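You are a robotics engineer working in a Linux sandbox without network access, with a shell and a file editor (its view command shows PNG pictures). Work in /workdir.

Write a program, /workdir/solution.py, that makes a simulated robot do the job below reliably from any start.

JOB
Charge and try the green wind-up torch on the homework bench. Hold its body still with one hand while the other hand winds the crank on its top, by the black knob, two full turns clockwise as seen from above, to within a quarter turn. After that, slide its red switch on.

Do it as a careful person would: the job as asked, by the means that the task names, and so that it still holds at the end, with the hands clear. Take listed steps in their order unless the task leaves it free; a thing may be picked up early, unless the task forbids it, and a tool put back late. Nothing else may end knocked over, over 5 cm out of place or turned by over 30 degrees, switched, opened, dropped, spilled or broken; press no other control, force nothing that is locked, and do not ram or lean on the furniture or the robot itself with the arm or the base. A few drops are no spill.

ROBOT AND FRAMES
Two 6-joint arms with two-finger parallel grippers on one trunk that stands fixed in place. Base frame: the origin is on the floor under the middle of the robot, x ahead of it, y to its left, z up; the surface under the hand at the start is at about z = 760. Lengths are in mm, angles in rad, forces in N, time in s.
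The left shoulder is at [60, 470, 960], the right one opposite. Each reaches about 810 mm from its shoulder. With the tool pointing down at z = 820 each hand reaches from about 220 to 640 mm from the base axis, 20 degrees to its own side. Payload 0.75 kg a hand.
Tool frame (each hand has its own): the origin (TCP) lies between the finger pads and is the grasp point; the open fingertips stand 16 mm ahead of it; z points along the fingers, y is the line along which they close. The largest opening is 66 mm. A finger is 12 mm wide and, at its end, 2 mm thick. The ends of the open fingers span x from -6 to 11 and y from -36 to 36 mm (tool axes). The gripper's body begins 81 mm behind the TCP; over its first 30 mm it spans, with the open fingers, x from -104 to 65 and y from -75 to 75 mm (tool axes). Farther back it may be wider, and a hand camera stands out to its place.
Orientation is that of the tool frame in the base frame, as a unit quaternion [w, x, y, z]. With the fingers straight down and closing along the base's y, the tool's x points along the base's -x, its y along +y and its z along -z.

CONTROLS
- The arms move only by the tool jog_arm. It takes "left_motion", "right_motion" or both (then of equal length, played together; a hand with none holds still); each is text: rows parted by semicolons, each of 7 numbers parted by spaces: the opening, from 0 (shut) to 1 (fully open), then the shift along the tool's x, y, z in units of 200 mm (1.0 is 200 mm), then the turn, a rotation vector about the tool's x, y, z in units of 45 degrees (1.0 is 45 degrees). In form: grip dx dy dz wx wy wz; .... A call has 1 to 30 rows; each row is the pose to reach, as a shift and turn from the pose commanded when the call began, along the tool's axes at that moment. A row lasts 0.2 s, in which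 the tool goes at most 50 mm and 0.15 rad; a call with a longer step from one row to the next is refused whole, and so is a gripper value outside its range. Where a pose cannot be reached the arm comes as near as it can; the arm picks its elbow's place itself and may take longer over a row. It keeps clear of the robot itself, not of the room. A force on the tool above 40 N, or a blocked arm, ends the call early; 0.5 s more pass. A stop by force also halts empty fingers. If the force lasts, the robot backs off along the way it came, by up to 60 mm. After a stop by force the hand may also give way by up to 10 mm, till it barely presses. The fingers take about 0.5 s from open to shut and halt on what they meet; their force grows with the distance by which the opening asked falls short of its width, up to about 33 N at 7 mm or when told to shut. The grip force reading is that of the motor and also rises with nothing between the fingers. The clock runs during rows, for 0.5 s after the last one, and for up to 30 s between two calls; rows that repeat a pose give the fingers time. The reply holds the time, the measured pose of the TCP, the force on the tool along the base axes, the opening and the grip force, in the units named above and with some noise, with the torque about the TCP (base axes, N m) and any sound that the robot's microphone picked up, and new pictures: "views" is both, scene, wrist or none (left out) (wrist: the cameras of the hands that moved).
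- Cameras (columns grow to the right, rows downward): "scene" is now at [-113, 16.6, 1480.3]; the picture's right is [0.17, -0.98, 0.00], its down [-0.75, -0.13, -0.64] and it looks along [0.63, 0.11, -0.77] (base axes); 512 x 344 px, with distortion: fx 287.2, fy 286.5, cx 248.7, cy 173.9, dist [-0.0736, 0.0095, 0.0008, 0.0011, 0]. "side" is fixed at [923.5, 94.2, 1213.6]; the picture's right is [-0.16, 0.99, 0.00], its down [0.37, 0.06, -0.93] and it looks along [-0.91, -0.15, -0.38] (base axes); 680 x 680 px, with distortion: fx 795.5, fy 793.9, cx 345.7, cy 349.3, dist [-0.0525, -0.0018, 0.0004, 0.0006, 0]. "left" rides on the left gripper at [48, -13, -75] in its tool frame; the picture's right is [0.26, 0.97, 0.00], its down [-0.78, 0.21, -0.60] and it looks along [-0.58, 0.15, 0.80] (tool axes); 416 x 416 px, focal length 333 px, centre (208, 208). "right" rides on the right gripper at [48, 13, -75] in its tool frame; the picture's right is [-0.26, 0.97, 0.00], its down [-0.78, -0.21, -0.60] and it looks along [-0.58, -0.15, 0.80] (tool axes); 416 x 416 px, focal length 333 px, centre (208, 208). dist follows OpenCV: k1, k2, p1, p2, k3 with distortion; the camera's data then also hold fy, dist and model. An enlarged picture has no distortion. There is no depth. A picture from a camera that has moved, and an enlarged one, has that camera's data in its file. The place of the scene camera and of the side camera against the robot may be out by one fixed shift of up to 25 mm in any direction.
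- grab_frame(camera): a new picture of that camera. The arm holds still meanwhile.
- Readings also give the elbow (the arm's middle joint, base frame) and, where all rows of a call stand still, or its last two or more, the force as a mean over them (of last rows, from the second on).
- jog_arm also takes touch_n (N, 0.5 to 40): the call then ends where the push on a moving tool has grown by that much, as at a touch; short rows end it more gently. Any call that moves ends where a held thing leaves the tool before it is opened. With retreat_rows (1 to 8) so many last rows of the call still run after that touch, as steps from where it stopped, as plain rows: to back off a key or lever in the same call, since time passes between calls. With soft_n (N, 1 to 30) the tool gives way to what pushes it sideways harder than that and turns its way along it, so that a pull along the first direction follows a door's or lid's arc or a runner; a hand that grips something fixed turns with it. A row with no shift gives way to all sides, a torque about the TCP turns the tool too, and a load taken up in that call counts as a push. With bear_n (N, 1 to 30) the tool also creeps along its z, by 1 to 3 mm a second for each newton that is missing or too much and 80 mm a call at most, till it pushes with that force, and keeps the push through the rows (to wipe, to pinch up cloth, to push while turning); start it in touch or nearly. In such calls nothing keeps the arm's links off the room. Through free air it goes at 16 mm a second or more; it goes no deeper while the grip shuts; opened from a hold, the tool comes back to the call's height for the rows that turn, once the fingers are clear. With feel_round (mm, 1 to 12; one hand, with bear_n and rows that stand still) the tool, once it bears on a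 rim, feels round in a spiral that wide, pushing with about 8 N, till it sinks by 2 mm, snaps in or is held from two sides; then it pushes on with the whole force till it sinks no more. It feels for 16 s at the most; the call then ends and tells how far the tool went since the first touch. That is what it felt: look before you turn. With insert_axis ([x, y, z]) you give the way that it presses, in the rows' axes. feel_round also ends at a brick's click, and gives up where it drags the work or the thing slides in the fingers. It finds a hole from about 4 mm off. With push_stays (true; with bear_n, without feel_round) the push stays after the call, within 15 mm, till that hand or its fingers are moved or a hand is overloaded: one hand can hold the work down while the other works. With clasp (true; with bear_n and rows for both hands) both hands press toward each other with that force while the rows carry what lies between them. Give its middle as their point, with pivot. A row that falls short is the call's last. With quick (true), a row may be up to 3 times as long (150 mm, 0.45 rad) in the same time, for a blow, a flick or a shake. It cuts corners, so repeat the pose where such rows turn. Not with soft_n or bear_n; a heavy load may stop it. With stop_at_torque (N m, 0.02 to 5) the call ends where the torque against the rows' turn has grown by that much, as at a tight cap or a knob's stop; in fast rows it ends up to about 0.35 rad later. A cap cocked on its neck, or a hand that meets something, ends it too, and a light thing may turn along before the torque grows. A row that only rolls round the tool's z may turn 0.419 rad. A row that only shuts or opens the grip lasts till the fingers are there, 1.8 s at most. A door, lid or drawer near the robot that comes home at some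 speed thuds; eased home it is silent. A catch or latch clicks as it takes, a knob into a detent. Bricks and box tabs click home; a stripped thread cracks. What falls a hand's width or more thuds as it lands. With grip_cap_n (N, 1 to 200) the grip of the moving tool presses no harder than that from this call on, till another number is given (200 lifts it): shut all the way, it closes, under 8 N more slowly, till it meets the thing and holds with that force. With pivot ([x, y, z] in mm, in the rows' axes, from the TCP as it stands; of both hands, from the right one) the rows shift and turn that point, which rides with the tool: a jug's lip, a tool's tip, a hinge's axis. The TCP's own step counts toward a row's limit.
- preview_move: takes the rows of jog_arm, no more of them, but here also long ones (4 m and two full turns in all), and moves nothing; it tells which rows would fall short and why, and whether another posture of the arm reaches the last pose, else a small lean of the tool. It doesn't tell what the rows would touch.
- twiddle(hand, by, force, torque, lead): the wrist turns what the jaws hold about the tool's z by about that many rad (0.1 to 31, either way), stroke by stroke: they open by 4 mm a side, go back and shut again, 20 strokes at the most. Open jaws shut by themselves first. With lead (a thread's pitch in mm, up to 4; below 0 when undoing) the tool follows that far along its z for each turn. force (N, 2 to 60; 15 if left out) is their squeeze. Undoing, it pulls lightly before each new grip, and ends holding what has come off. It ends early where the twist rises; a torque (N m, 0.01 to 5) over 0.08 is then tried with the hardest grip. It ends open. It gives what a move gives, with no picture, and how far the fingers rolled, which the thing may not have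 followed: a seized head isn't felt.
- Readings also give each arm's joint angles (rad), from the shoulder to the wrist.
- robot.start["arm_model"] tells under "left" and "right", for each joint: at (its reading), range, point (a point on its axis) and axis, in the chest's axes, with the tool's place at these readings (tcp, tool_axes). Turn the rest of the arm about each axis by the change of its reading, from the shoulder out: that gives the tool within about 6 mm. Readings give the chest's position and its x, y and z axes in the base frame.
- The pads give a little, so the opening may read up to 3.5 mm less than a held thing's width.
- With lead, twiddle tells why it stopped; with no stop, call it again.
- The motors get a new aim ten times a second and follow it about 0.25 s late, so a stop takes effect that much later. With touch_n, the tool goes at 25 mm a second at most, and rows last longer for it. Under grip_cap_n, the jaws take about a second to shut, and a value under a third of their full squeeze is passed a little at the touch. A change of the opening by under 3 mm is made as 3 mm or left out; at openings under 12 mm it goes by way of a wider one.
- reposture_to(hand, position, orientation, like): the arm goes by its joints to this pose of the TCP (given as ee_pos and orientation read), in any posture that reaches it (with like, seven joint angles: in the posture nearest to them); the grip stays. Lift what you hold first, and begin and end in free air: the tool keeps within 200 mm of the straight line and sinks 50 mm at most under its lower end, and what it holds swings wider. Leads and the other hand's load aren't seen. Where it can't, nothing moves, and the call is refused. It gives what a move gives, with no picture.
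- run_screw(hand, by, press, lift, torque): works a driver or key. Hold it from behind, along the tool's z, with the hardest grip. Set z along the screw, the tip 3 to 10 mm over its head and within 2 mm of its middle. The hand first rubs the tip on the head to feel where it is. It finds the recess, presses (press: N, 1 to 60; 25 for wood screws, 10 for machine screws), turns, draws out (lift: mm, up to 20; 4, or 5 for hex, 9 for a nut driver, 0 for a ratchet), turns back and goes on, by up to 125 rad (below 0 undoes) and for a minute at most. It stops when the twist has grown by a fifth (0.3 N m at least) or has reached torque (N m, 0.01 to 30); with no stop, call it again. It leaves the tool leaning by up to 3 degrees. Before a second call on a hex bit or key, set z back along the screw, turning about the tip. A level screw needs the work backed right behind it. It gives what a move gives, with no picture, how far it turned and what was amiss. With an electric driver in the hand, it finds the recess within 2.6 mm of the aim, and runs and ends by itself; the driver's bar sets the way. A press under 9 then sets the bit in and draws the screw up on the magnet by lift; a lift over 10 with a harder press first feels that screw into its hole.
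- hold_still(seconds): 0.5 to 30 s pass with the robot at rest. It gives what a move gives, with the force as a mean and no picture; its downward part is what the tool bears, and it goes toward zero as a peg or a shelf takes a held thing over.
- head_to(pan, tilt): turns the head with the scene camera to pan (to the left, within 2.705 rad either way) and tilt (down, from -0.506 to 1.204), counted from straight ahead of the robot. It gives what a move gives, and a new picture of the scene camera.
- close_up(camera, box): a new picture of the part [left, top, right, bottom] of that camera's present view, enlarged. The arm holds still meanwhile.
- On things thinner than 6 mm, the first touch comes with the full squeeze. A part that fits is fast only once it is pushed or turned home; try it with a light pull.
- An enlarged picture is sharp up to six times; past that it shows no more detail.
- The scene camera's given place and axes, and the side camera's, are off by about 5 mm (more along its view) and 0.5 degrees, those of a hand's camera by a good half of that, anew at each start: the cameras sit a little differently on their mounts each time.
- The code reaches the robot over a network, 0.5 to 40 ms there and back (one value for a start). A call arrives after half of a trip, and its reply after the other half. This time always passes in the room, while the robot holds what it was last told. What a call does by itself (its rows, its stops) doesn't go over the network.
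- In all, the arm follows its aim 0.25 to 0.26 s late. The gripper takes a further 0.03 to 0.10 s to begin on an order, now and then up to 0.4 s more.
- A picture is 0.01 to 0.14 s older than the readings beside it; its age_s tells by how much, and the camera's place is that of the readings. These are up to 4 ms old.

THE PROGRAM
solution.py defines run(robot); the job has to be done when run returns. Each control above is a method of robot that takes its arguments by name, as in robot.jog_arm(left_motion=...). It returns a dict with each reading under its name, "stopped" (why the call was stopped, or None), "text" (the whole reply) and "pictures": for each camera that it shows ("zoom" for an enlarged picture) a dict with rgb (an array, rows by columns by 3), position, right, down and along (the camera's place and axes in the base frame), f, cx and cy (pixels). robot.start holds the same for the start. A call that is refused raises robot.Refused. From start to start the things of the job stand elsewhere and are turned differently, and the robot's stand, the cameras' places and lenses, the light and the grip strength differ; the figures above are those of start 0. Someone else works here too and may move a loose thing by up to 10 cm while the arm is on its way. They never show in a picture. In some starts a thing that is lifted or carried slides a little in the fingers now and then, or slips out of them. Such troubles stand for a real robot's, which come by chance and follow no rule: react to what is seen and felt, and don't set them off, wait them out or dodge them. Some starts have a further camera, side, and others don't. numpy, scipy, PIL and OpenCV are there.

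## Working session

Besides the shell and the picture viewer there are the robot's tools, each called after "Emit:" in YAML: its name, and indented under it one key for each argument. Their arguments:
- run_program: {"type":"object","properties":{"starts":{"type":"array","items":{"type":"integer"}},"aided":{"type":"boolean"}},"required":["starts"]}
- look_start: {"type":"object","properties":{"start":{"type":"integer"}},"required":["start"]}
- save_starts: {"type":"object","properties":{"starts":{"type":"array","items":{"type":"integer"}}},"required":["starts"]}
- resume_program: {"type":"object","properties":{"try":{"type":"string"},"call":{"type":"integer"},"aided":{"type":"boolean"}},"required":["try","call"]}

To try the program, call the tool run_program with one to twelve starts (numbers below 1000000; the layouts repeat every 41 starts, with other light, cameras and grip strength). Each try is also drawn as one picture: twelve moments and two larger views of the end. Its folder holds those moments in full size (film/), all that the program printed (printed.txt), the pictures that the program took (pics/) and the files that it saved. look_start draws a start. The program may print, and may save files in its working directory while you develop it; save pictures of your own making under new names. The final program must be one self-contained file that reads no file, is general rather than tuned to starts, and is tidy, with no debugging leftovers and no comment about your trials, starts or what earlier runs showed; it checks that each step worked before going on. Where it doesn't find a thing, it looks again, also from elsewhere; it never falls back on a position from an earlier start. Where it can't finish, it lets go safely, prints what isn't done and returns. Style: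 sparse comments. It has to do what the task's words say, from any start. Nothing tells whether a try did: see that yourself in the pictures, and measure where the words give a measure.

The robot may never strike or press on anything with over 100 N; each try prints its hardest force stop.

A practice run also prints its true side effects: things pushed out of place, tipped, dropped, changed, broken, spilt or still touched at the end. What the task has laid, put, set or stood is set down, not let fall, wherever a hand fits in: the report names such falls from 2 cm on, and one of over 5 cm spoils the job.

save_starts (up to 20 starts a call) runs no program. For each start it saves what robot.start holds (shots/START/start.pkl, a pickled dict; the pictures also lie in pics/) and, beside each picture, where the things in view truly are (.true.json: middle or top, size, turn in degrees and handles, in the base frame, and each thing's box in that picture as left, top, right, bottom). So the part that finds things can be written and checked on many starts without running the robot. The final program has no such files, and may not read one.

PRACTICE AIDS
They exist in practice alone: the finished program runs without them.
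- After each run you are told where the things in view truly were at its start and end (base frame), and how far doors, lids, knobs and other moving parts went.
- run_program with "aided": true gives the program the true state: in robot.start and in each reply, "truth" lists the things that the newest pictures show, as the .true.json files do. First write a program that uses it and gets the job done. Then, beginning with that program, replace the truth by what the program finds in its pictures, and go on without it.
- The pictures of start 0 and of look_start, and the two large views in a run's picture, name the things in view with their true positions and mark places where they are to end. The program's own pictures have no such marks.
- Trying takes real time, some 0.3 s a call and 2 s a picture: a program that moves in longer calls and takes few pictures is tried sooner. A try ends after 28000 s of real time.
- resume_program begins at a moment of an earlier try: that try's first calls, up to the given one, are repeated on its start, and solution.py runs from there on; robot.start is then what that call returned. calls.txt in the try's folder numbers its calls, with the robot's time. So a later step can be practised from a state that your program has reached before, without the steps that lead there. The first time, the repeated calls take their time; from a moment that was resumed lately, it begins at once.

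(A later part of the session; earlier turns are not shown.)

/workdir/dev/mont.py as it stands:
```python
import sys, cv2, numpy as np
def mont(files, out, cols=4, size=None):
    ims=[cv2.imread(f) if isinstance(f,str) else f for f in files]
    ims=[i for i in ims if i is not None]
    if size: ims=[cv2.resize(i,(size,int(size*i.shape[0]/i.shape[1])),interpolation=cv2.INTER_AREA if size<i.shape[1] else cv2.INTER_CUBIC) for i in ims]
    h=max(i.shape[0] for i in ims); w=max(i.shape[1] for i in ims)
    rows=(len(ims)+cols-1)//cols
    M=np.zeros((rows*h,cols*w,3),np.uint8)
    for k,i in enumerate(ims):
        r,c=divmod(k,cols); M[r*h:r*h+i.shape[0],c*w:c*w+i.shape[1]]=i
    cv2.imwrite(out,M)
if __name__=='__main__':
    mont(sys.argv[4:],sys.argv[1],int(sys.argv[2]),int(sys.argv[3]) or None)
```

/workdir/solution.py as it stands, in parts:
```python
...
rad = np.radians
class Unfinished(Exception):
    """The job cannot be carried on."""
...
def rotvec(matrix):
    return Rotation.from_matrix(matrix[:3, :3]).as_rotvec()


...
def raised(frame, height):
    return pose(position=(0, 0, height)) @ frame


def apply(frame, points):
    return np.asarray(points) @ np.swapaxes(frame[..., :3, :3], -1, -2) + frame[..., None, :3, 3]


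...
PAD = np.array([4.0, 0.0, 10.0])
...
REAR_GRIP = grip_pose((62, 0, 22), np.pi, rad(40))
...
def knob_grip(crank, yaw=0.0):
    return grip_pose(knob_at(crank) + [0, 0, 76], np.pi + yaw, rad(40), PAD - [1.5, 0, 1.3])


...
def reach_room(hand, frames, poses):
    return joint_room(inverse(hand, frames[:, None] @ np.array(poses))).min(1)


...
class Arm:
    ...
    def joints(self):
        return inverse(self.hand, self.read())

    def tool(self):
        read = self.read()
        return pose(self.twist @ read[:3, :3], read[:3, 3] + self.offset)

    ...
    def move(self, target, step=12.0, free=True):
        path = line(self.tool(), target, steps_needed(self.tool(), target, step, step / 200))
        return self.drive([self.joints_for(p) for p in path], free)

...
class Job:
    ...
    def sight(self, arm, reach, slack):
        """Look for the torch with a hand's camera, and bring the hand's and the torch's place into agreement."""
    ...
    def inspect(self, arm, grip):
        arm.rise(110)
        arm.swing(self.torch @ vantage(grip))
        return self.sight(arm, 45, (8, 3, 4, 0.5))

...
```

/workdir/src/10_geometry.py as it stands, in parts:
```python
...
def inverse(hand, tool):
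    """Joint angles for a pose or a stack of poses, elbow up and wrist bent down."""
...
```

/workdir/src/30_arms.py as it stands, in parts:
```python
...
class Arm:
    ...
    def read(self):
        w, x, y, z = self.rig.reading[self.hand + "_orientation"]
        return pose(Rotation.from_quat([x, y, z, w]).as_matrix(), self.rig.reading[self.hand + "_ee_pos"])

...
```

View /tmp/m.png

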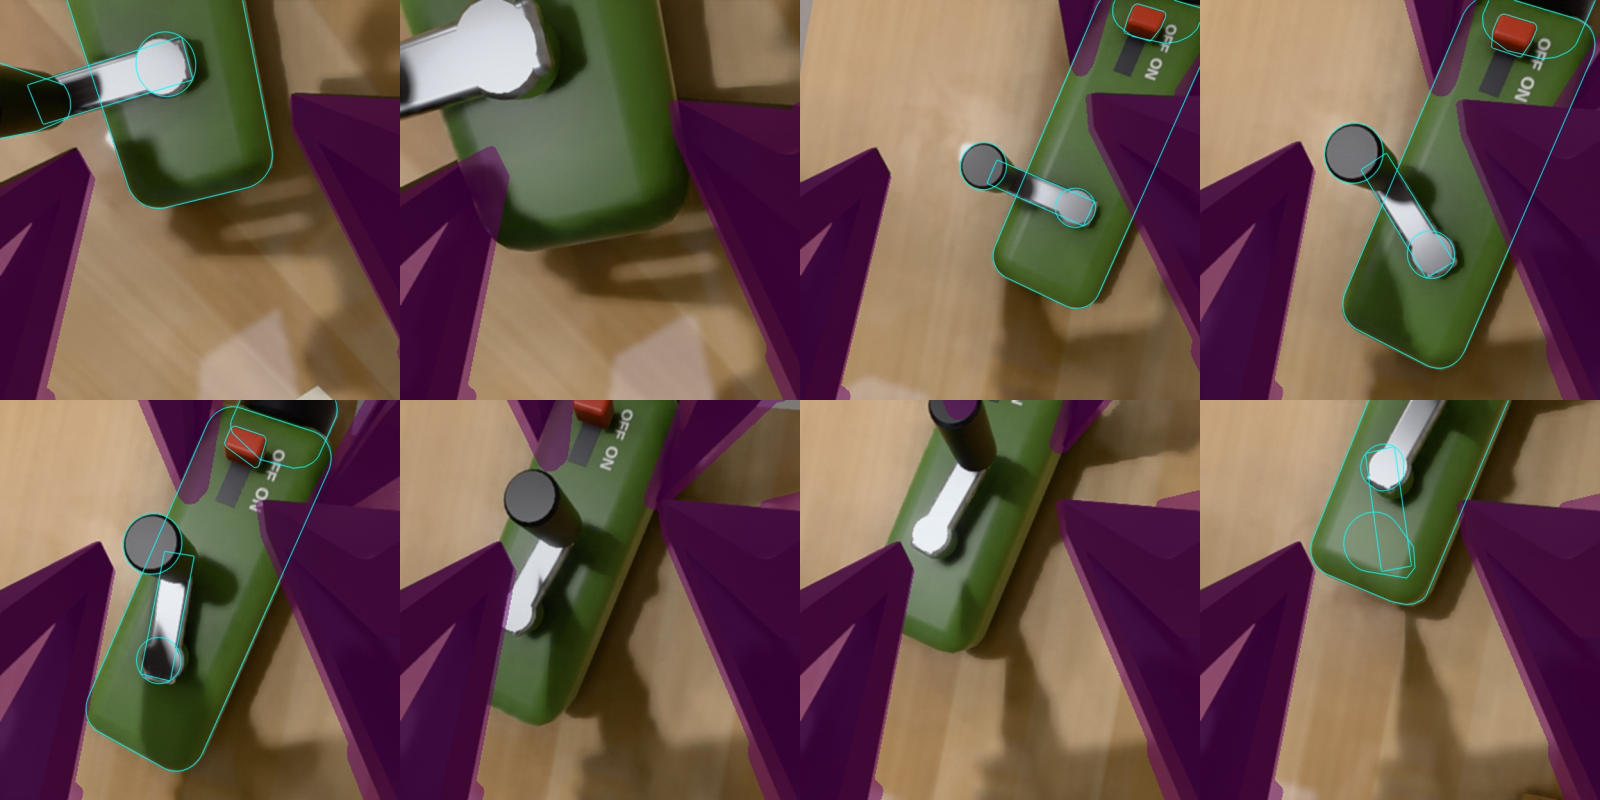

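```bash
cd /workdir && cut -c1-230 runs/016_start0/printed.txt | sed -n '/>> switch_on/,$p' | head -40; echo ------; cut -c1-230 runs/016_start3/printed.txt | sed -n '/>> switch_on/,$p' | head -70; echo; grep -n "stopped" runs/016_start3/printed.txt | cut -c1-200; grep PEEK runs/016_start3/printed.txt
```

```text
>> switch_on left right
>> inspect right [71.5 -0.  27.1]/-180/40
  r t=223.2 rows=8 tool=[ 444.6 -149.1  884.2] lag=[ 3 22 -4 -1  9 -7] F=[13.9, 7.0, -4.1] gap=65.8/0.1   T [415.0, -62.0, 782.0] yaw -93.0 tilt 0 crank 713.5 sw 0.0
FIT 25 [436.6 -53.  758.9] yaw -87.4 tilt [0.1 0.2] crank -82.4 slide 0.0 [71, 0, 0, 29, 10] [71, 0, 0, 44, 19] [0.2 0.1 0.6 0.3 0.7 0.2 0.9 0.5] 0.2s
    corr right [39.5  2.5  5.4] [ 1.3 -0.8  3.1]
>> grasp right [71.5 -0.  27.1]/-180/40
>> descend right [71.5 -0.  27.1]/-180/40
  r t=224.5 rows=3 tool=[ 449.5 -123.6  871.1] lag=[-3 -7  4  3 12 -3] F=[-10.3, -9.5, 3.7] gap=65.8/0.0   T [415.0, -62.0, 782.0] yaw -93.0 tilt 0 crank 713.5 sw 0.0
FIT 26 [443.5 -54.2 760.4] yaw -87.0 tilt [ 0.1 -0.4] crank -83.1 slide 0.0 [90, 0, 0, 21, 16] [90, 0, 0, 40, 22] [0.1 0.1 0.4 0.2 0.4 0.1 0.8 0.5] 0.2s
    corr right [36.9  2.8  5.5] [ 0.8 -0.9  3.1]
  r t=226.1 rows=4 tool=[ 450.2 -116.6  857.4] lag=[  6 -63 -15  23  30  26] F=[-4.8, -6.2, 30.7] gap=66.0/0.5   T [418.0, -59.0, 782.0] yaw -92.0 tilt 0 crank 718.3 sw 0.0
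FIT 27 [444.4 -50.  761.6] yaw -86.6 tilt [ 0.4 -0.1] crank -86.8 slide 0.0 [94, 0, 0, 28, 14] [95, 0, 0, 45, 24] [0.1 0.1 0.3 0.2 0.4 0.1 0.7 0.5] 0.2s
    corr right [32.4 -1.8  4.1] [ 0.7 -1.2  2.6]
  r t=227.2 rows=2 tool=[ 445.1 -121.3  846.1] lag=[0 0 0 0 0 0] F=[11.5, 6.2, -7.2] gap=65.8/0.0 stopped in row 2 (right hand): the force on the tool passed its limit at 40 N (the readings are from after the stop); the commanded 
  r t=229.3 rows=8 tool=[ 445.1 -130.2  783.5] lag=[  1 -37  18  10   0  -7] F=[-7.9, -6.3, 6.1] gap=65.8/0.1   T [419.0, -59.0, 782.0] yaw -92.0 tilt 0 crank 722.3 sw 0.0
  r t=230.3 rows=2 tool=[ 444.  -126.   787.3] lag=[  1 -34  16   0 -10   0] F=[-11.0, -6.9, 3.4] gap=65.8/0.0   T [419.0, -59.0, 782.0] yaw -92.0 tilt 0 crank 722.3 sw 0.0
  r t=231.6 rows=3 tool=[ 444.6 -126.2  787.2] lag=[  0 -34  14  -1 -10   2] F=[-8.7, -7.4, 3.2] gap=54.5/32.9   T [418.0, -59.0, 783.0] yaw -92.0 tilt 0 crank 722.3 sw 0.0
  r t=232.7 rows=3 tool=[ 443.6 -126.7  787.4] lag=[  2 -60 -16  23   3  -5] F=[8.1, 5.2, 12.9] gap=54.5/33.1   T [418.0, -59.0, 783.0] yaw -93.0 tilt 0 crank 722.3 sw 0.0
>> release left
  l t=234.1 rows=3 tool=[425.8 -18.3 783.9] lag=[-21 -65 -10 -49   3  35] F=[0.9, -1.3, 0.3] gap=65.5/0.1   T [417.0, -59.0, 782.0] yaw -93.0 tilt 0 crank 722.3 sw 0.0
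  l t=236.0 rows=6 tool=[432.2 -24.1 904.7] lag=[-15 -37  -4 -36   5  22] F=[-1.1, 1.1, -8.0] gap=65.5/0.0   T [417.0, -60.0, 782.0] yaw -93.0 tilt 0 crank 722.3 sw 0.0
  l t=237.7 rows=6 tool=[430.    7.2 900.5] lag=[ -9 -72  12 -31 -13  17] F=[-6.9, 7.7, -2.9] gap=65.5/0.0   T [417.0, -60.0, 782.0] yaw -93.0 tilt 0 crank 722.3 sw 0.0
FIT 28 [422.7 -70.1 761. ] yaw -91.3 tilt [0.  1.4] crank -86.8 slide 0.6 [56, 15, 26, 0, 0] [56, 20, 29, 0, 0] [0.2 0.1 0.6 0.5 0.7 0.2 4.  0.4] 0.2s
Traceback (most recent call last):
  File "solution.py", line 1108, in run
    try: _run(robot)
         ~~~~^^^^^^^
  File "solution.py", line 1062, in run
    job.do()
    ~~~~~~^^
  File "solution.py", line 868, in do
    self.switch_on(front, rear)
    ~~~~~~~~~~~~~~^^^^^^^^^^^^^
  File "solution.py", line 1119, in g
    r = f(self, *a, **k)
  File "solution.py", line 1023, in switch_on
------
>> switch_on right left
>> inspect left [71.5 -0.  27.1]/-180/40
  l t=232.0 rows=11 tool=[395.5  68.8 887.5] lag=[ -6  31 -11   4  -2 -10] F=[11.7, -12.3, -5.3] gap=65.8/0.1   T [386.0, -22.0, 782.0] yaw 90.0 tilt 0 crank 722.7 sw 0.0
FIT 28 [394.8 -23.3 756.9] yaw 88.6 tilt [-0.  -1.6] crank -93.5 slide 0.0 [46, 0, 0, 31, 18] [63, 0, 0, 43, 18] [0.3 0.1 0.8 0.2 0.6 0.2 0.9 0.5] 0.2s
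    corr left [ 5.6 -3.4 -2.1] [ 1.1 -1.2 -4.7]
>> grasp left [71.5 -0.  27.1]/-180/40
>> descend left [71.5 -0.  27.1]/-180/40
  l t=233.3 rows=3 tool=[397.7  46.5 865.8] lag=[  4  -7   7 -13   5  17] F=[-9.9, 10.7, 4.1] gap=65.8/0.0   T [386.0, -22.0, 782.0] yaw 90.0 tilt 0 crank 722.7 sw 0.0
FIT 29 [395.9 -24.9 759.6] yaw 88.9 tilt [0.1 0.6] crank -93.2 slide 0.0 [72, 0, 0, 28, 23] [72, 0, 0, 46, 23] [0.1 0.1 0.5 0.2 0.5 0.2 0.9 0.5] 0.2s
    corr left [ 5.2 -3.4 -1. ] [ 1.7 -1.3 -4.7]
  l t=234.8 rows=4 tool=[397.1  48.3 826. ] lag=[ -6 -11  -9  10   4 -12] F=[1.8, -1.6, 5.3] gap=65.8/0.0   T [386.0, -22.0, 782.0] yaw 90.0 tilt 0 crank 722.7 sw 0.0
FIT 30 [396.7 -23.3 760.2] yaw 89.1 tilt [-0.7  0.8] crank -92.7 slide 0.0 [87, 0, 0, 11, 32] [88, 0, 0, 49, 32] [0.1 0.1 0.3 0.2 0.3 0.1 0.5 0.5] 0.2s
    corr left [ 5.4 -4.9 -0.2] [ 2.4 -0.5 -5. ]
  l t=236.7 rows=5 tool=[397.9  47.5 787.7] lag=[ -3 -10 -14  19  10 -21] F=[1.1, -0.8, 5.4] gap=65.8/0.0   T [386.0, -22.0, 782.0] yaw 90.0 tilt 0 crank 722.7 sw 0.0
  l t=238.0 rows=3 tool=[398.1  47.1 787.7] lag=[ -3  -9 -12   5   9  -9] F=[4.0, -3.0, 5.0] gap=54.6/33.0   T [386.0, -22.0, 782.0] yaw 90.0 tilt 0 crank 722.7 sw 0.0
  l t=239.1 rows=3 tool=[398.1  47.1 787.5] lag=[ -1 -45 -25 -22  11  10] F=[8.6, -3.9, 18.5] gap=54.6/32.9   T [386.0, -22.0, 782.0] yaw 90.0 tilt 0 crank 722.7 sw 0.0
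>> release right
  r t=240.9 rows=3 tool=[389.5 -69.6 783.1] lag=[0 0 0 0 0 0] F=[0.9, 1.4, -0.3] gap=65.6/0.1  ["right hand out of reach, approached as far as the arm can: row 1 (row 1: the arm can't take that pose from this posture; short by 0.0
  r t=242.8 rows=6 tool=[378.5 -83.9 839.1] lag=[ -12   49   92  121  -51 -158] F=[2.0, 2.5, -9.1] gap=65.6/0.1   T [384.0, -22.0, 782.0] yaw 89.0 tilt 0 crank 722.7 sw 0.0
  r t=244.3 rows=5 tool=[ 389.8 -105.8  842.4] lag=[ -11   -7  118   66 -111  -89] F=[-11.5, -8.6, 1.1] gap=65.6/0.1   T [384.0, -22.0, 782.0] yaw 89.0 tilt 0 crank 722.7 sw 0.0
FIT 31 [384.6 -22.  758.5] yaw 88.2 tilt [ 0.8 -1.4] crank -92.7 slide 1.3 [48, 20, 32, 0, 0] [48, 29, 40, 0, 0] [0.1 0.2 0.6 0.3 0.7 0.2 4.  0.3] 0.2s
    corr right [9.8 0.9 3.7] [-1.2 -0.5  0.3]
  r t=246.1 rows=3 tool=[ 400.8 -105.7  844.9] lag=[ -10   -3  115   61 -108  -85] F=[-8.6, -8.3, 1.8] gap=2.9/0.1   T [384.0, -22.0, 782.0] yaw 89.0 tilt 0 crank 722.7 sw 0.0
  r t=247.2 rows=3 tool=[397.4 -98.5 823.7] lag=[ -21   -9   87   86  -78 -113] F=[-5.0, -10.9, 16.6] gap=3.2/0.5   T [384.0, -22.0, 782.0] yaw 89.0 tilt 0 crank 722.7 sw 0.0
  r t=248.1 rows=2 tool=[397.1 -98.3 823.5] lag=[ -20  -11   84   94 -101 -113] F=[-2.8, -5.3, 13.0] gap=2.6/0.1   T [384.0, -22.0, 782.0] yaw 89.0 tilt 0 crank 722.7 sw 0.0
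  r t=249.0 rows=2 tool=[397.  -98.2 823.5] lag=[ -19  -13   83   88  -99 -107] F=[-0.6, -6.2, 13.0] gap=2.6/0.0   T [384.0, -22.0, 782.0] yaw 89.0 tilt 0 crank 722.7 sw 0.0
  r t=250.0 rows=2 tool=[397.  -98.2 823.5] lag=[ -19  -15   82   89  -99 -110] F=[-0.2, -5.5, 16.3] gap=2.6/0.0   T [384.0, -22.0, 782.0] yaw 89.0 tilt 0 crank 722.7 sw 0.0
  r t=251.2 rows=2 tool=[398.6 -97.1 823.5] lag=[0 0 0 0 0 0] F=[2.9, 2.2, 2.0] gap=3.0/0.7 stopped in row 2 (right hand): the force on the tool passed its limit at 40 N (the readings are from after the stop); the commanded pose i
    PEEK crank 1083 rear [71.7  0.1 27.1] front [-73.2  -4.4  63.5] [-0.7, 0.1, 3.2]
    PUSH 0 -10.775639233145988 [ 0.  -0.4  4.2] [0. 0. 0.]
  r t=252.2 rows=2 tool=[399.1 -88.2 824.5] lag=[ -8 -21  12   2 -11  -1] F=[-10.9, -12.6, 6.3] gap=2.9/0.1   T [385.0, -21.0, 782.0] yaw 89.0 tilt 0 crank 722.7 sw 0.0
  l t=252.2 rows=2 tool=[397.1  47.8 787.1] lag=[ -1 -46 -27 -16  12   4] F=[5.9, -2.6, -0.1] gap=54.6/33.2   T [385.0, -21.0, 782.0] yaw 89.0 tilt 0 crank 722.7 sw 0.0
    PUSH 3 -1.8345719225969859 [ 0.  -0.6  5.2] [0.1 0.  0. ]
  r t=253.1 rows=2 tool=[403.  -82.8 824.3] lag=[-23 -17  11 -10  -1   0] F=[-10.1, -19.7, 6.5] gap=2.9/0.1   T [385.0, -21.0, 782.0] yaw 89.0 tilt 0 crank 722.7 sw 3.2
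  l t=253.1 rows=2 tool=[397.2  48.  787.1] lag=[  5 -45 -22 -22   9  10] F=[5.7, 2.1, 0.0] gap=54.6/32.8   T [385.0, -21.0, 782.0] yaw 89.0 tilt 0 crank 722.7 sw 3.2
    PUSH 6 3.475998164703448 [ 0. -4.  5.] [0.2 0.2 0. ]
  r t=254.0 rows=2 tool=[400.6 -74.4 824.3] lag=[-19 -15  12 -16   1   8] F=[-10.6, -19.4, 4.8] gap=2.9/0.1   T [385.0, -21.0, 782.0] yaw 89.0 tilt 0 crank 722.7 sw 11.3
  l t=254.0 rows=2 tool=[397.2  48.1 787.1] lag=[ 11 -43 -19 -21   7   9] F=[1.6, 4.7, 0.0] gap=54.6/32.9   T [385.0, -21.0, 782.0] yaw 89.0 tilt 0 crank 722.7 sw 11.3
    PUSH 9 11.730737925977152 [ 0.  -1.5  5. ] [0.2 0.3 0. ]
  r t=254.9 rows=2 tool=[403.2 -71.3 824.1] lag=[-35 -17  21 -25   6  -1] F=[-13.0, -29.0, 8.4] gap=2.9/0.1   T [385.0, -21.0, 782.0] yaw 89.0 tilt 0 crank 722.7 sw 14.0
  l t=254.9 rows=2 tool=[397.4  48.4 786.9] lag=[ 18 -42 -16 -20   6  10] F=[7.1, 5.5, 2.6] gap=54.6/33.3   T [385.0, -21.0, 782.0] yaw 89.0 tilt 0 crank 722.7 sw 14.0
    PUSH 12 14.574143322026536 [ 0.  -3.8  4.8] [ 0.4  0.6 -0.2]
  r t=255.9 rows=2 tool=[406.  -70.  824.3] lag=[-43 -14  18 -44  15  10] F=[-14.5, -36.2, 7.9] gap=2.9/0.0   T [386.0, -20.0, 782.0] yaw 89.0 tilt 0 crank 722.7 sw 14.0
  l t=255.9 rows=2 tool=[397.8  49.4 787. ] lag=[ 26 -41 -14  -6   5  -4] F=[2.9, 12.5, 1.6] gap=54.6/32.8   T [386.0, -20.0, 782.0] yaw 89.0 tilt 0 crank 722.7 sw 14.0
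    PUSH 15 14.78652826430227 [ 0.  -6.1  5. ] [ 0.8  1.6 -0.1]
  r t=257.2 rows=2 tool=[407.8 -69.6 824.4] lag=[0 0 0 0 0 0] F=[5.1, 3.0, 0.6] gap=2.9/0.0 stopped in row 2 (right hand): the force on the tool passed its limit at 40 N (the readings are from after the stop); the commanded pose i
  l t=257.2 rows=2 tool=[398.   50.2 787. ] lag=[0 0 0 0 0 0] F=[-3.2, 4.3, 1.5] gap=54.6/32.9 stopped in row 2 (right hand): the force on the tool passed its limit at 40 N (the readings are from after the stop); the commanded pos
    PEEK crank 1083 rear [74.1 -0.8 27. ] front [-45.5 -13.1  64.4] [-3.2, 4.3, 1.5]
  r t=258.2 rows=2 tool=[399.5 -75.4 829.2] lag=[ 7 25 -4 -8  1 10] F=[13.0, 11.8, -7.1] gap=2.9/0.1   T [386.0, -19.0, 782.0] yaw 90.0 tilt 0 crank 722.7 sw 14.0
  l t=258.2 rows=2 tool=[398.   50.1 786.7] lag=[  3 -47 -23 -14  12   1] F=[0.5, 1.6, 20.3] gap=54.6/33.0   T [386.0, -19.0, 782.0] yaw 90.0 tilt 0 crank 722.7 sw 14.0
  r t=259.3 rows=3 tool=[397.9 -93.5 833.9] lag=[ 5 24 -1 -1  0 -1] F=[12.8, 11.4, -6.2] gap=2.9/0.1   T [386.0, -19.0, 782.0] yaw 90.0 tilt 0 crank 722.7 sw 14.0
  r t=260.2 rows=2 tool=[401.8 -90.5 862.5] lag=[  3  28   9   9  -7 -12] F=[-0.5, 1.1, -9.1] gap=2.9/0.1   T [386.0, -19.0, 782.0] yaw 90.0 tilt 0 crank 722.7 sw 14.0
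  r t=261.8 rows=3 tool=[403.2 -90.5 864.7] lag=[ 3 25  7  2 -8 -3] F=[3.9, 2.9, -6.8] gap=65.9/0.0   T [386.0, -19.0, 782.0] yaw 90.0 tilt 0 crank 722.7 sw 14.0
  r t=262.6 rows=1 tool=[399.6 -92.8 871.2] lag=[ 3 26  4  5 -9 -7] F=[4.7, 5.3, -7.4] gap=65.9/0.1   T [386.0, -19.0, 782.0] yaw 90.0 tilt 0 crank 722.7 sw 14.0
FIT 32 [398.4 -20.4 760.1] yaw 89.8 tilt [ 0. -0.] crank -92.7 slide 15.0 [55, 24, 28, 0, 0] [55, 24, 34, 0, 0] [0.2 0.1 0.5 0.4 0.7 0.2 4.  0.4] 0.2s
    corr right [ 5.8 -2.5  3.6] [-1.3 -0.5 -0.7]
>> let_go
>> release right
  r t=263.7 rows=2 tool=[395.3 -97.  889.9] lag=[  3  24  13   3 -11  -6] F=[-0.1, 0.9, -8.6] gap=65.9/0.2   T [386.0, -19.0, 782.0] yaw 90.0 tilt 0 crank 722.7 sw 14.0
  r t=268.2 rows=19 tool=[ 295.7 -382.6 1082. ] lag=[-10   1   6  15 -10  -9] F=[11.5, 5.1, 4.2] gap=65.9/0.0   T [386.0, -19.0, 782.0] yaw 90.0 tilt 0 crank 722.7 sw 14.0
>> release left
  l t=269.6 rows=3 tool=[395.2  53.9 775.9] lag=[  3 -30 -22   5   8  -7] F=[-5.1, 3.9, 15.7] gap=65.3/0.1   T [386.0, -19.0, 782.0] yaw 90.0 tilt 0 crank 722.7 sw 14.0
  l t=271.7 rows=7 tool=[395.6  54.7 871.2] lag=[ 3 27  6  1 -3 -2] F=[1.1, 0.0, -9.7] gap=65.6/0.0   T [386.0, -19.0, 782.0] yaw 90.0 tilt 0 crank 722.7 sw 14.0
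  l t=272.6 rows=2 tool=[394.7  53.2 889.8] lag=[-1 30  2  5 -1 -3] F=[-0.1, -1.1, -10.0] gap=65.6/0.1   T [386.0, -19.0, 782.0] yaw 90.0 tilt 0 crank 722.7 sw 14.0
  l t=277.4 rows=15 tool=[ 296.   381.9 1082.2] lag=[ 12   5   0 -14  -6   5] F=[10.8, -5.3, 4.8] gap=65.6/0.0   T [386.0, -19.0, 782.0] yaw 90.0 tilt 0 crank 722.7 sw 14.0

245:  r t=251.2 rows=2 tool=[398.6 -97.1 823.5] lag=[0 0 0 0 0 0] F=[2.9, 2.2, 2.0] gap=3.0/0.7 stopped in row 2 (right hand): the force on the tool passed its limit at 40 N (the readings are from aft
263:  r t=257.2 rows=2 tool=[407.8 -69.6 824.4] lag=[0 0 0 0 0 0] F=[5.1, 3.0, 0.6] gap=2.9/0.0 stopped in row 2 (right hand): the force on the tool passed its limit at 40 N (the readings are from aft
264:  l t=257.2 rows=2 tool=[398.   50.2 787. ] lag=[0 0 0 0 0 0] F=[-3.2, 4.3, 1.5] gap=54.6/32.9 stopped in row 2 (right hand): the force on the tool passed its limit at 40 N (the readings are from 
    PEEK crank 421 rear [ 18.1 -30.7  81.4] front [-46.8   0.4  25.1] [3.8, 2.6, 19.2]
    PEEK crank 457 rear [ 7.3 -2.4 81. ] front [-44.9   3.7  24.8] [2.5, 4.1, 19.5]
    PEEK crank 495 rear [15.  22.6 82.9] front [-43.8   5.1  24.7] [0.2, 5.7, 18.4]
    PEEK crank 542 rear [42.7 31.3 79.6] front [-43.7   5.5  24.7] [-0.7, 5.2, 18.4]
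    PEEK crank 591 rear [65.5 21.9 81.9] front [-43.1   6.3  24.6] [0.6, 5.2, 19.2]
    PEEK crank 638 rear [76.  -5.  80.8] front [-43.6   5.8  24.6] [-1.1, 4.1, 19.1]
    PEEK crank 679 rear [ 64.8 -28.5  82.9] front [-44.2   5.3  24.6] [-1.1, 3.6, 19.9]
    PEEK crank 735 rear [ 37.  -40.3  82.7] front [-45.9   3.8  23.9] [-1.1, 1.4, 21.2]
    PEEK crank 780 rear [ 22.3 -34.1  82.9] front [-46.3   3.7  23.8] [-1.1, 0.7, 21.2]
    PEEK crank 806 rear [  9.  -12.9  81.4] front [-46.    4.2  23.7] [-0.3, 2.1, 20.5]
    PEEK crank 855 rear [15.1 22.4 81.5] front [-45.4   5.5  23.9] [-0.3, 2.5, 19.4]
    PEEK crank 902 rear [40.2 32.  82.5] front [-45.4   5.6  23.9] [-1.1, 2.1, 19.6]
    PEEK crank 948 rear [64.6 22.5 80.7] front [-44.9   5.8  23.7] [-0.9, 3.6, 19.7]
    PEEK crank 994 rear [74.8 -2.8 81. ] front [-44.9   5.8  23.6] [-1.6, 3.6, 20.0]
    PEEK crank 1039 rear [ 65.7 -29.1  81.7] front [-45.8   5.1  23.3] [-1.3, 3.0, 20.7]
    PEEK crank 1087 rear [ 40.6 -38.4  81.7] front [-46.2   5.   23.1] [-1.4, 1.8, 20.0]
    PEEK crank 1087 rear [ 41.9 -36.7  80.1] front [-46.2   5.1  23.1] [-1.5, 0.8, 20.0]
    PEEK crank 1083 rear [71.7  0.1 27.1] front [-73.2  -4.4  63.5] [-0.7, 0.1, 3.2]
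    PEEK crank 1083 rear [74.1 -0.8 27. ] front [-45.5 -13.1  64.4] [-3.2, 4.3, 1.5]
```

```bash
cd /workdir && cat dev/tv.py | head -12; cat > dev/fr.py <<'E'
import sys, glob, pickle, numpy as np
for f in sorted(glob.glob('src/[123]*.py')): exec(open(f).read())
rows=[]
for d in sorted(glob.glob('runs/01[5-9]*')):
    try: M=pickle.load(open(d+'/moves.pkl','rb'))
    except Exception as e: print(d,e); continue
    out={}
    for m in M:
        R=m['reply']
        for h in m['hands']:
            if R[h+'_finger_gap']>45 and abs(R[h+'_finger_gap']-54.7)>2:
                q=R[h+'_joint angles']; q=[q[0],q[1],q[3]]
                out.setdefault(round(q[2]*5)/5,[]).append(np.linalg.norm(R[h+'_contact_force']))
    print(d,{k:(round(max(v)),len(v)) for k,v in sorted(out.items())})
E
python3 dev/fr.py
```

```text
import sys,pickle,json,time; sys.path.insert(0,'/workdir/dev')
exec("".join(open("/workdir/src/"+f).read() for f in sorted(__import__("os").listdir("/workdir/src")) if f[0] in "123"))
from mont import mont
np.set_printoptions(precision=2, suppress=True, linewidth=200)
def toolpose(s,h):
    q=s[h+'_orientation']; return pose(Rotation.from_quat([*q[1:],q[0]]).as_matrix(),s[h+'_ee_pos'])
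def draw(view,s,k=2):
    im=np.clip(view.rgb,0,255).astype(np.uint8)[...,::-1].copy(); im[view.hidden]=im[view.hidden]//2+np.array([50,0,50],np.uint8)
    im=cv2.resize(im,None,fx=k,fy=k,interpolation=cv2.INTER_CUBIC)
    if s is not None:
      for n,P in torch_parts(s.frame,s.crank,s.slide).items():
        uv=view.project(view.facing(P)); H=cv2.convexHull(np.round((uv*k+(k-1)/2)*16).astype(np.int32)); cv2.polylines(im,[H],True,(255,255,0),1,cv2.LINE_AA,4)
runs/015_start1 {1.0: (25, 3), 1.2: (22, 9), 1.4: (21, 14), 1.6: (17, 4), 1.8: (20, 28), 2.0: (18, 24), 2.2: (16, 2)}
runs/016_start0 {0.6: (9, 1), 0.8: (26, 3), 1.0: (30, 17), 1.2: (25, 15), 1.4: (23, 26), 1.6: (19, 10), 1.8: (32, 16), 2.0: (15, 5), 2.2: (15, 1)}
runs/016_start2 {0.8: (39, 15), 1.0: (33, 19), 1.2: (30, 33), 1.4: (24, 16), 1.6: (22, 12), 1.8: (20, 5)}
runs/016_start3 {1.0: (23, 15), 1.2: (19, 5), 1.4: (17, 7), 1.6: (22, 30), 1.8: (19, 45), 2.0: (16, 5)}
```

```bash
cd /workdir && cat > dev/ev.py <<'E'
import sys, glob, pickle, numpy as np
for f in sorted(glob.glob('src/[123]*.py')): exec(open(f).read())
np.set_printoptions(precision=3, suppress=True, linewidth=200)
M=pickle.load(open(sys.argv[1]+'/moves.pkl','rb'))
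a,b=map(float,sys.argv[2:4])
for m in M:
    R=m['reply']
    if a<=R['t']<=b:
        for h in m['hands']:
            print(R['t'],h,np.array(R[h+'_joint angles']),inverse(h,m['aims'][h]))
        if len(sys.argv)>4: print(R['text'][:700])
E
python3 dev/ev.py runs/016_start3 238 246 1; python3 dev/ev.py runs/016_start0 77 83 1
```

```text
238.0 left [0.716 0.665 0.    1.752 1.306 0.529 1.244] [-0.712  0.675  1.763 -1.307  0.521 -1.24 ]
t: 238.0
left_ee_pos: [392.7, 52.0, 787.9]
left_orientation: [0.253, 0.682, -0.634, 0.262]
left_contact_force: [4.0, -3.0, 5.0]
left_mean force: [3.68, -3.17, 5.2]
left_wrist_torque: [-0.07, 0.32, -0.58]
left_finger_gap: 54.6
left_grasp_force: 33.0
left_joint angles: [0.716, 0.665, 0.0, 1.752, 1.306, 0.529, 1.244]
left_elbow: [234.9, 318.0, 1159.2]
right_ee_pos: [390.6, -70.5, 783.0]
right_orientation: [-0.242, 0.671, 0.658, 0.243]
right_contact_force: [-0.9, 0.6, 20.9]
right_mean force: [-1.04, 1.41, 20.13]
right_wrist_torque: [0.11, 0.12, 0.21]
right_finger_gap: 54.6
right_grasp_force: 32.9
right_joint angles: [0.689, 0.653, 0.0, 1.775, 1.21, 0.555, 1.258]
right_elbow: [236.9, -324.0, 1162
239.1 left [0.716 0.665 0.    1.754 1.316 0.527 1.234] [-0.714  0.711  1.779 -1.292  0.517 -1.247]
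t: 239.1
left_ee_pos: [392.7, 52.0, 787.7]
left_orientation: [0.253, 0.682, -0.634, 0.264]
left_contact_force: [8.6, -3.9, 18.5]
left_wrist_torque: [-0.36, 0.5, -0.82]
left_finger_gap: 54.6
left_grasp_force: 32.9
left_joint angles: [0.716, 0.665, 0.0, 1.754, 1.316, 0.527, 1.234]
left_elbow: [234.9, 318.0, 1159.2]
right_ee_pos: [390.6, -70.5, 782.9]
right_orientation: [-0.242, 0.671, 0.658, 0.243]
right_contact_force: [0.8, 2.1, 19.0]
right_wrist_torque: [0.41, 0.45, 0.53]
right_finger_gap: 54.6
right_grasp_force: 32.6
right_joint angles: [0.689, 0.653, 0.0, 1.775, 1.21, 0.555, 1.258]
right_elbow: [236.9, -324.0, 1162.0]
left joints allow a turn about the tool's z of: [4.189, -1.745]
chest po
240.9 right [0.689 0.653 0.    1.775 1.213 0.555 1.253] [0.689 0.653 1.774 1.21  0.556 1.256]
t: 240.9
left_ee_pos: [392.6, 52.0, 787.7]
left_orientation: [0.253, 0.682, -0.633, 0.264]
left_contact_force: [5.8, -4.6, 19.3]
left_mean force: [6.85, -3.82, 19.34]
left_wrist_torque: [-0.36, 0.29, -0.64]
left_finger_gap: 54.6
left_grasp_force: 32.9
left_joint angles: [0.716, 0.665, 0.0, 1.756, 1.318, 0.527, 1.234]
left_elbow: [234.9, 318.0, 1159.2]
right_ee_pos: [390.5, -70.3, 783.0]
right_orientation: [-0.242, 0.669, 0.659, 0.244]
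right_contact_force: [0.9, 1.4, -0.3]
right_mean force: [1.66, 1.87, 0.4]
right_wrist_torque: [-0.13, -0.09, 0.05]
right_finger_gap: 65.6
right_grasp_force: 0.1
right_joint angles: [0.689, 0.653, 0.0, 1.775, 1.213, 0.555, 1.253]
right_elbow: [236.9, -324.0, 116
242.8 right [0.677 0.483 0.    1.848 1.073 0.609 1.412] [0.689 0.434 1.755 0.946 0.661 1.576]
t: 242.8
left_ee_pos: [391.0, 51.5, 787.1]
left_orientation: [0.251, 0.68, -0.636, 0.264]
left_contact_force: [4.9, -3.6, 19.0]
left_wrist_torque: [-0.35, 0.05, -0.48]
left_finger_gap: 54.6
left_grasp_force: 33.1
left_joint angles: [0.719, 0.665, 0.0, 1.758, 1.316, 0.525, 1.23]
left_elbow: [234.0, 317.1, 1159.1]
right_ee_pos: [379.5, -84.6, 839.0]
right_orientation: [-0.244, 0.669, 0.659, 0.241]
right_contact_force: [2.0, 2.5, -9.1]
right_wrist_torque: [-0.04, -0.14, -0.16]
right_finger_gap: 65.6
right_grasp_force: 0.1
right_joint angles: [0.677, 0.483, 0.0, 1.848, 1.073, 0.609, 1.412]
right_elbow: [210.1, -350.2, 1198.1]
right joints allow a turn about the tool's z of: [1.571, -4.363]
chest
244.3 right [0.707 0.468 0.    1.733 0.499 0.7   1.951] [0.718 0.476 1.615 0.432 0.809 2.042]
t: 244.3
left_ee_pos: [391.0, 51.6, 787.1]
left_orientation: [0.251, 0.681, -0.636, 0.264]
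left_contact_force: [2.9, -4.5, 18.7]
left_wrist_torque: [-0.33, -0.07, -0.37]
left_finger_gap: 54.6
left_grasp_force: 33.1
left_joint angles: [0.719, 0.665, 0.0, 1.758, 1.316, 0.524, 1.23]
left_elbow: [234.0, 317.1, 1159.1]
right_ee_pos: [390.8, -106.5, 842.3]
right_orientation: [-0.147, 0.698, 0.683, 0.156]
right_contact_force: [-11.5, -8.6, 1.1]
right_wrist_torque: [0.16, -0.21, -0.12]
right_finger_gap: 65.6
right_grasp_force: 0.1
right_joint angles: [0.707, 0.468, 0.0, 1.733, 0.499, 0.7, 1.951]
right_elbow: [202.9, -347.8, 1201.1]
right joints allow a turn about the tool's z of: [1.047, -4.887]
che
77.6 right [0.761 0.501 0.    1.819 0.932 0.344 1.873] [0.753 0.466 1.828 0.932 0.33  1.876]
t: 77.6
left_ee_pos: [434.5, -9.6, 784.7]
left_orientation: [0.239, 0.678, -0.646, 0.255]
left_contact_force: [2.3, -2.2, 21.0]
left_wrist_torque: [-0.32, 0.11, -0.24]
left_finger_gap: 54.8
left_grasp_force: 32.4
left_joint angles: [0.761, 0.85, 0.0, 1.354, 0.944, 0.588, 1.662]
left_elbow: [251.9, 288.0, 1113.1]
right_ee_pos: [404.1, -68.3, 832.6]
right_orientation: [-0.186, 0.777, 0.539, 0.266]
right_contact_force: [11.7, 12.6, -4.9]
right_wrist_torque: [0.16, 0.59, 0.47]
right_finger_gap: 14.8
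right_grasp_force: 33.5
right_joint angles: [0.761, 0.501, 0.0, 1.819, 0.932, 0.344, 1.873]
right_elbow: [202.1, -335.1, 1195.0]
right joints allow a turn about the tool's z of: [1.222, -4.887]
chest
79.8 right [0.761 0.501 0.    1.82  0.941 0.344 1.862] [0.753 0.466 1.828 0.932 0.33  1.876]
t: 79.8
left_ee_pos: [434.5, -9.5, 784.7]
left_orientation: [0.239, 0.678, -0.646, 0.255]
left_contact_force: [2.7, -1.2, 21.8]
left_mean force: [2.0, -1.84, 21.78]
left_wrist_torque: [-0.3, -0.13, -0.08]
left_finger_gap: 54.8
left_grasp_force: 33.0
left_joint angles: [0.761, 0.85, 0.0, 1.354, 0.944, 0.588, 1.662]
left_elbow: [251.9, 288.0, 1113.1]
right_ee_pos: [404.0, -67.9, 832.9]
right_orientation: [-0.187, 0.776, 0.54, 0.268]
right_contact_force: [1.2, 1.8, 1.2]
right_mean force: [1.47, 1.07, 0.87]
right_wrist_torque: [-0.09, 0.03, 0.12]
right_finger_gap: 49.8
right_grasp_force: 0.1
right_joint angles: [0.761, 0.501, 0.0, 1.82, 0.941, 0.344, 1.862]
right_elbow: [202.1, -335.1, 1195.0]
r
82.2 right [0.609 0.831 0.    1.155 0.709 1.299 1.258] [0.606 0.841 1.146 0.707 1.303 1.254]
t: 82.2
left_ee_pos: [434.5, -9.5, 784.7]
left_orientation: [0.239, 0.678, -0.646, 0.255]
left_contact_force: [1.5, -1.6, 21.9]
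left_wrist_torque: [-0.43, -0.11, -0.07]
left_finger_gap: 54.8
left_grasp_force: 32.9
left_joint angles: [0.761, 0.85, 0.0, 1.354, 0.944, 0.588, 1.662]
left_elbow: [251.9, 288.0, 1113.1]
right_ee_pos: [420.5, -66.2, 841.9]
right_orientation: [-0.302, 0.41, 0.849, 0.14]
right_contact_force: [-18.4, -11.5, 2.1]
right_wrist_torque: [0.17, -0.18, -0.32]
right_finger_gap: 49.8
right_grasp_force: 0.1
right_joint angles: [0.609, 0.831, 0.0, 1.155, 0.709, 1.299, 1.258]
right_elbow: [275.0, -319.9, 1118.1]
right joints allow a turn about the tool's z of: [1.745, -4.189]
ches
```

```bash
cd /workdir && cat > dev/ev2.py <<'E'
import sys, glob, pickle, numpy as np, re
seen={}
for d in sorted(glob.glob('runs/01[5-9]*')):
    M=pickle.load(open(d+'/moves.pkl','rb'))
    for m in M:
        R=m['reply']
        for l in R['text'].split('\n'):
            if re.match(r'(t|left_|right_|chest|head)',l) and 'out of' not in l: continue
            k=re.sub(r'[-\d.]+','#',l)
            seen.setdefault(k,[]).append((d[5:],R['t'],l))
for k,v in seen.items(): print(len(v),v[0],[x[:2] for x in v[1:6]])
E
python3 dev/ev2.py
```

```text
258 ('015_start1', 2.8, "left joints allow a turn about the tool's z of: [3.316, -2.618]") [('015_start1', 40.8), ('015_start1', 42.9), ('015_start1', 44.0), ('015_start1', 45.0), ('015_start1', 45.9)]
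322 ('015_start1', 5.9, "right joints allow a turn about the tool's z of: [2.618, -3.316]") [('015_start1', 13.3), ('015_start1', 14.6), ('015_start1', 15.8), ('015_start1', 21.1), ('015_start1', 28.7)]
130 ('015_start1', 212.4, 'stops so far: 1, the hardest at 40 N') [('015_start1', 213.4), ('015_start1', 214.3), ('015_start1', 215.2), ('015_start1', 216.7), ('015_start1', 217.6)]
6 ('015_start1', 212.4, 'stopped in row 2 (right hand): the force on the tool passed its limit at 40 N (the readings are from after the stop); the commanded pose is now the measured one') [('016_start0', 227.2), ('016_start2', 94.7), ('016_start2', 155.6), ('016_start3', 251.2), ('016_start3', 257.2)]
1 ('016_start3', 240.9, "right hand out of reach, approached as far as the arm can: row 1 (row 1: the arm can't take that pose from this posture; short by 0.0 mm and 0.07 rad)") []
```

```bash
cd /workdir && cat > dev/e7.py <<'E'

CAL = []
def _wind(self, front, rear):
    self.inspect(rear, raised(REAR_GRIP, 20))
    for crank in (self.crank, self.crank + np.pi):
        for yaw in (30, 15, 0, -15, -30, -15, 0, 15, 30):
            p = raised(knob_grip(crank, rad(yaw)), 32)
            if reach_room(rear.hand, self.torch[None], [p])[0] < 0: continue
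            rear.move(self.torch @ p, 25)
            s = self.sight(rear, 15, (3, 1, 4, 0.5))
            if s:
                print('CAL', yaw, apply(rear.tool(), PAD)[0] - apply(rear.read(), PAD)[0], np.degrees(rotvec(rear.twist)))
                CAL.append(dict(hand=rear.hand, q=rear.joints(), way=rear.way.copy(), tool=rear.tool(), torch=self.torch, yaw=yaw))
    pickle.dump(CAL, open('cal.pkl', 'wb'))
    raise Unfinished('experiment')
Job.wind = _wind
E
cat src/*.py dev/hooks.py dev/e7.py > solution.py
```

```text
(no output)
```

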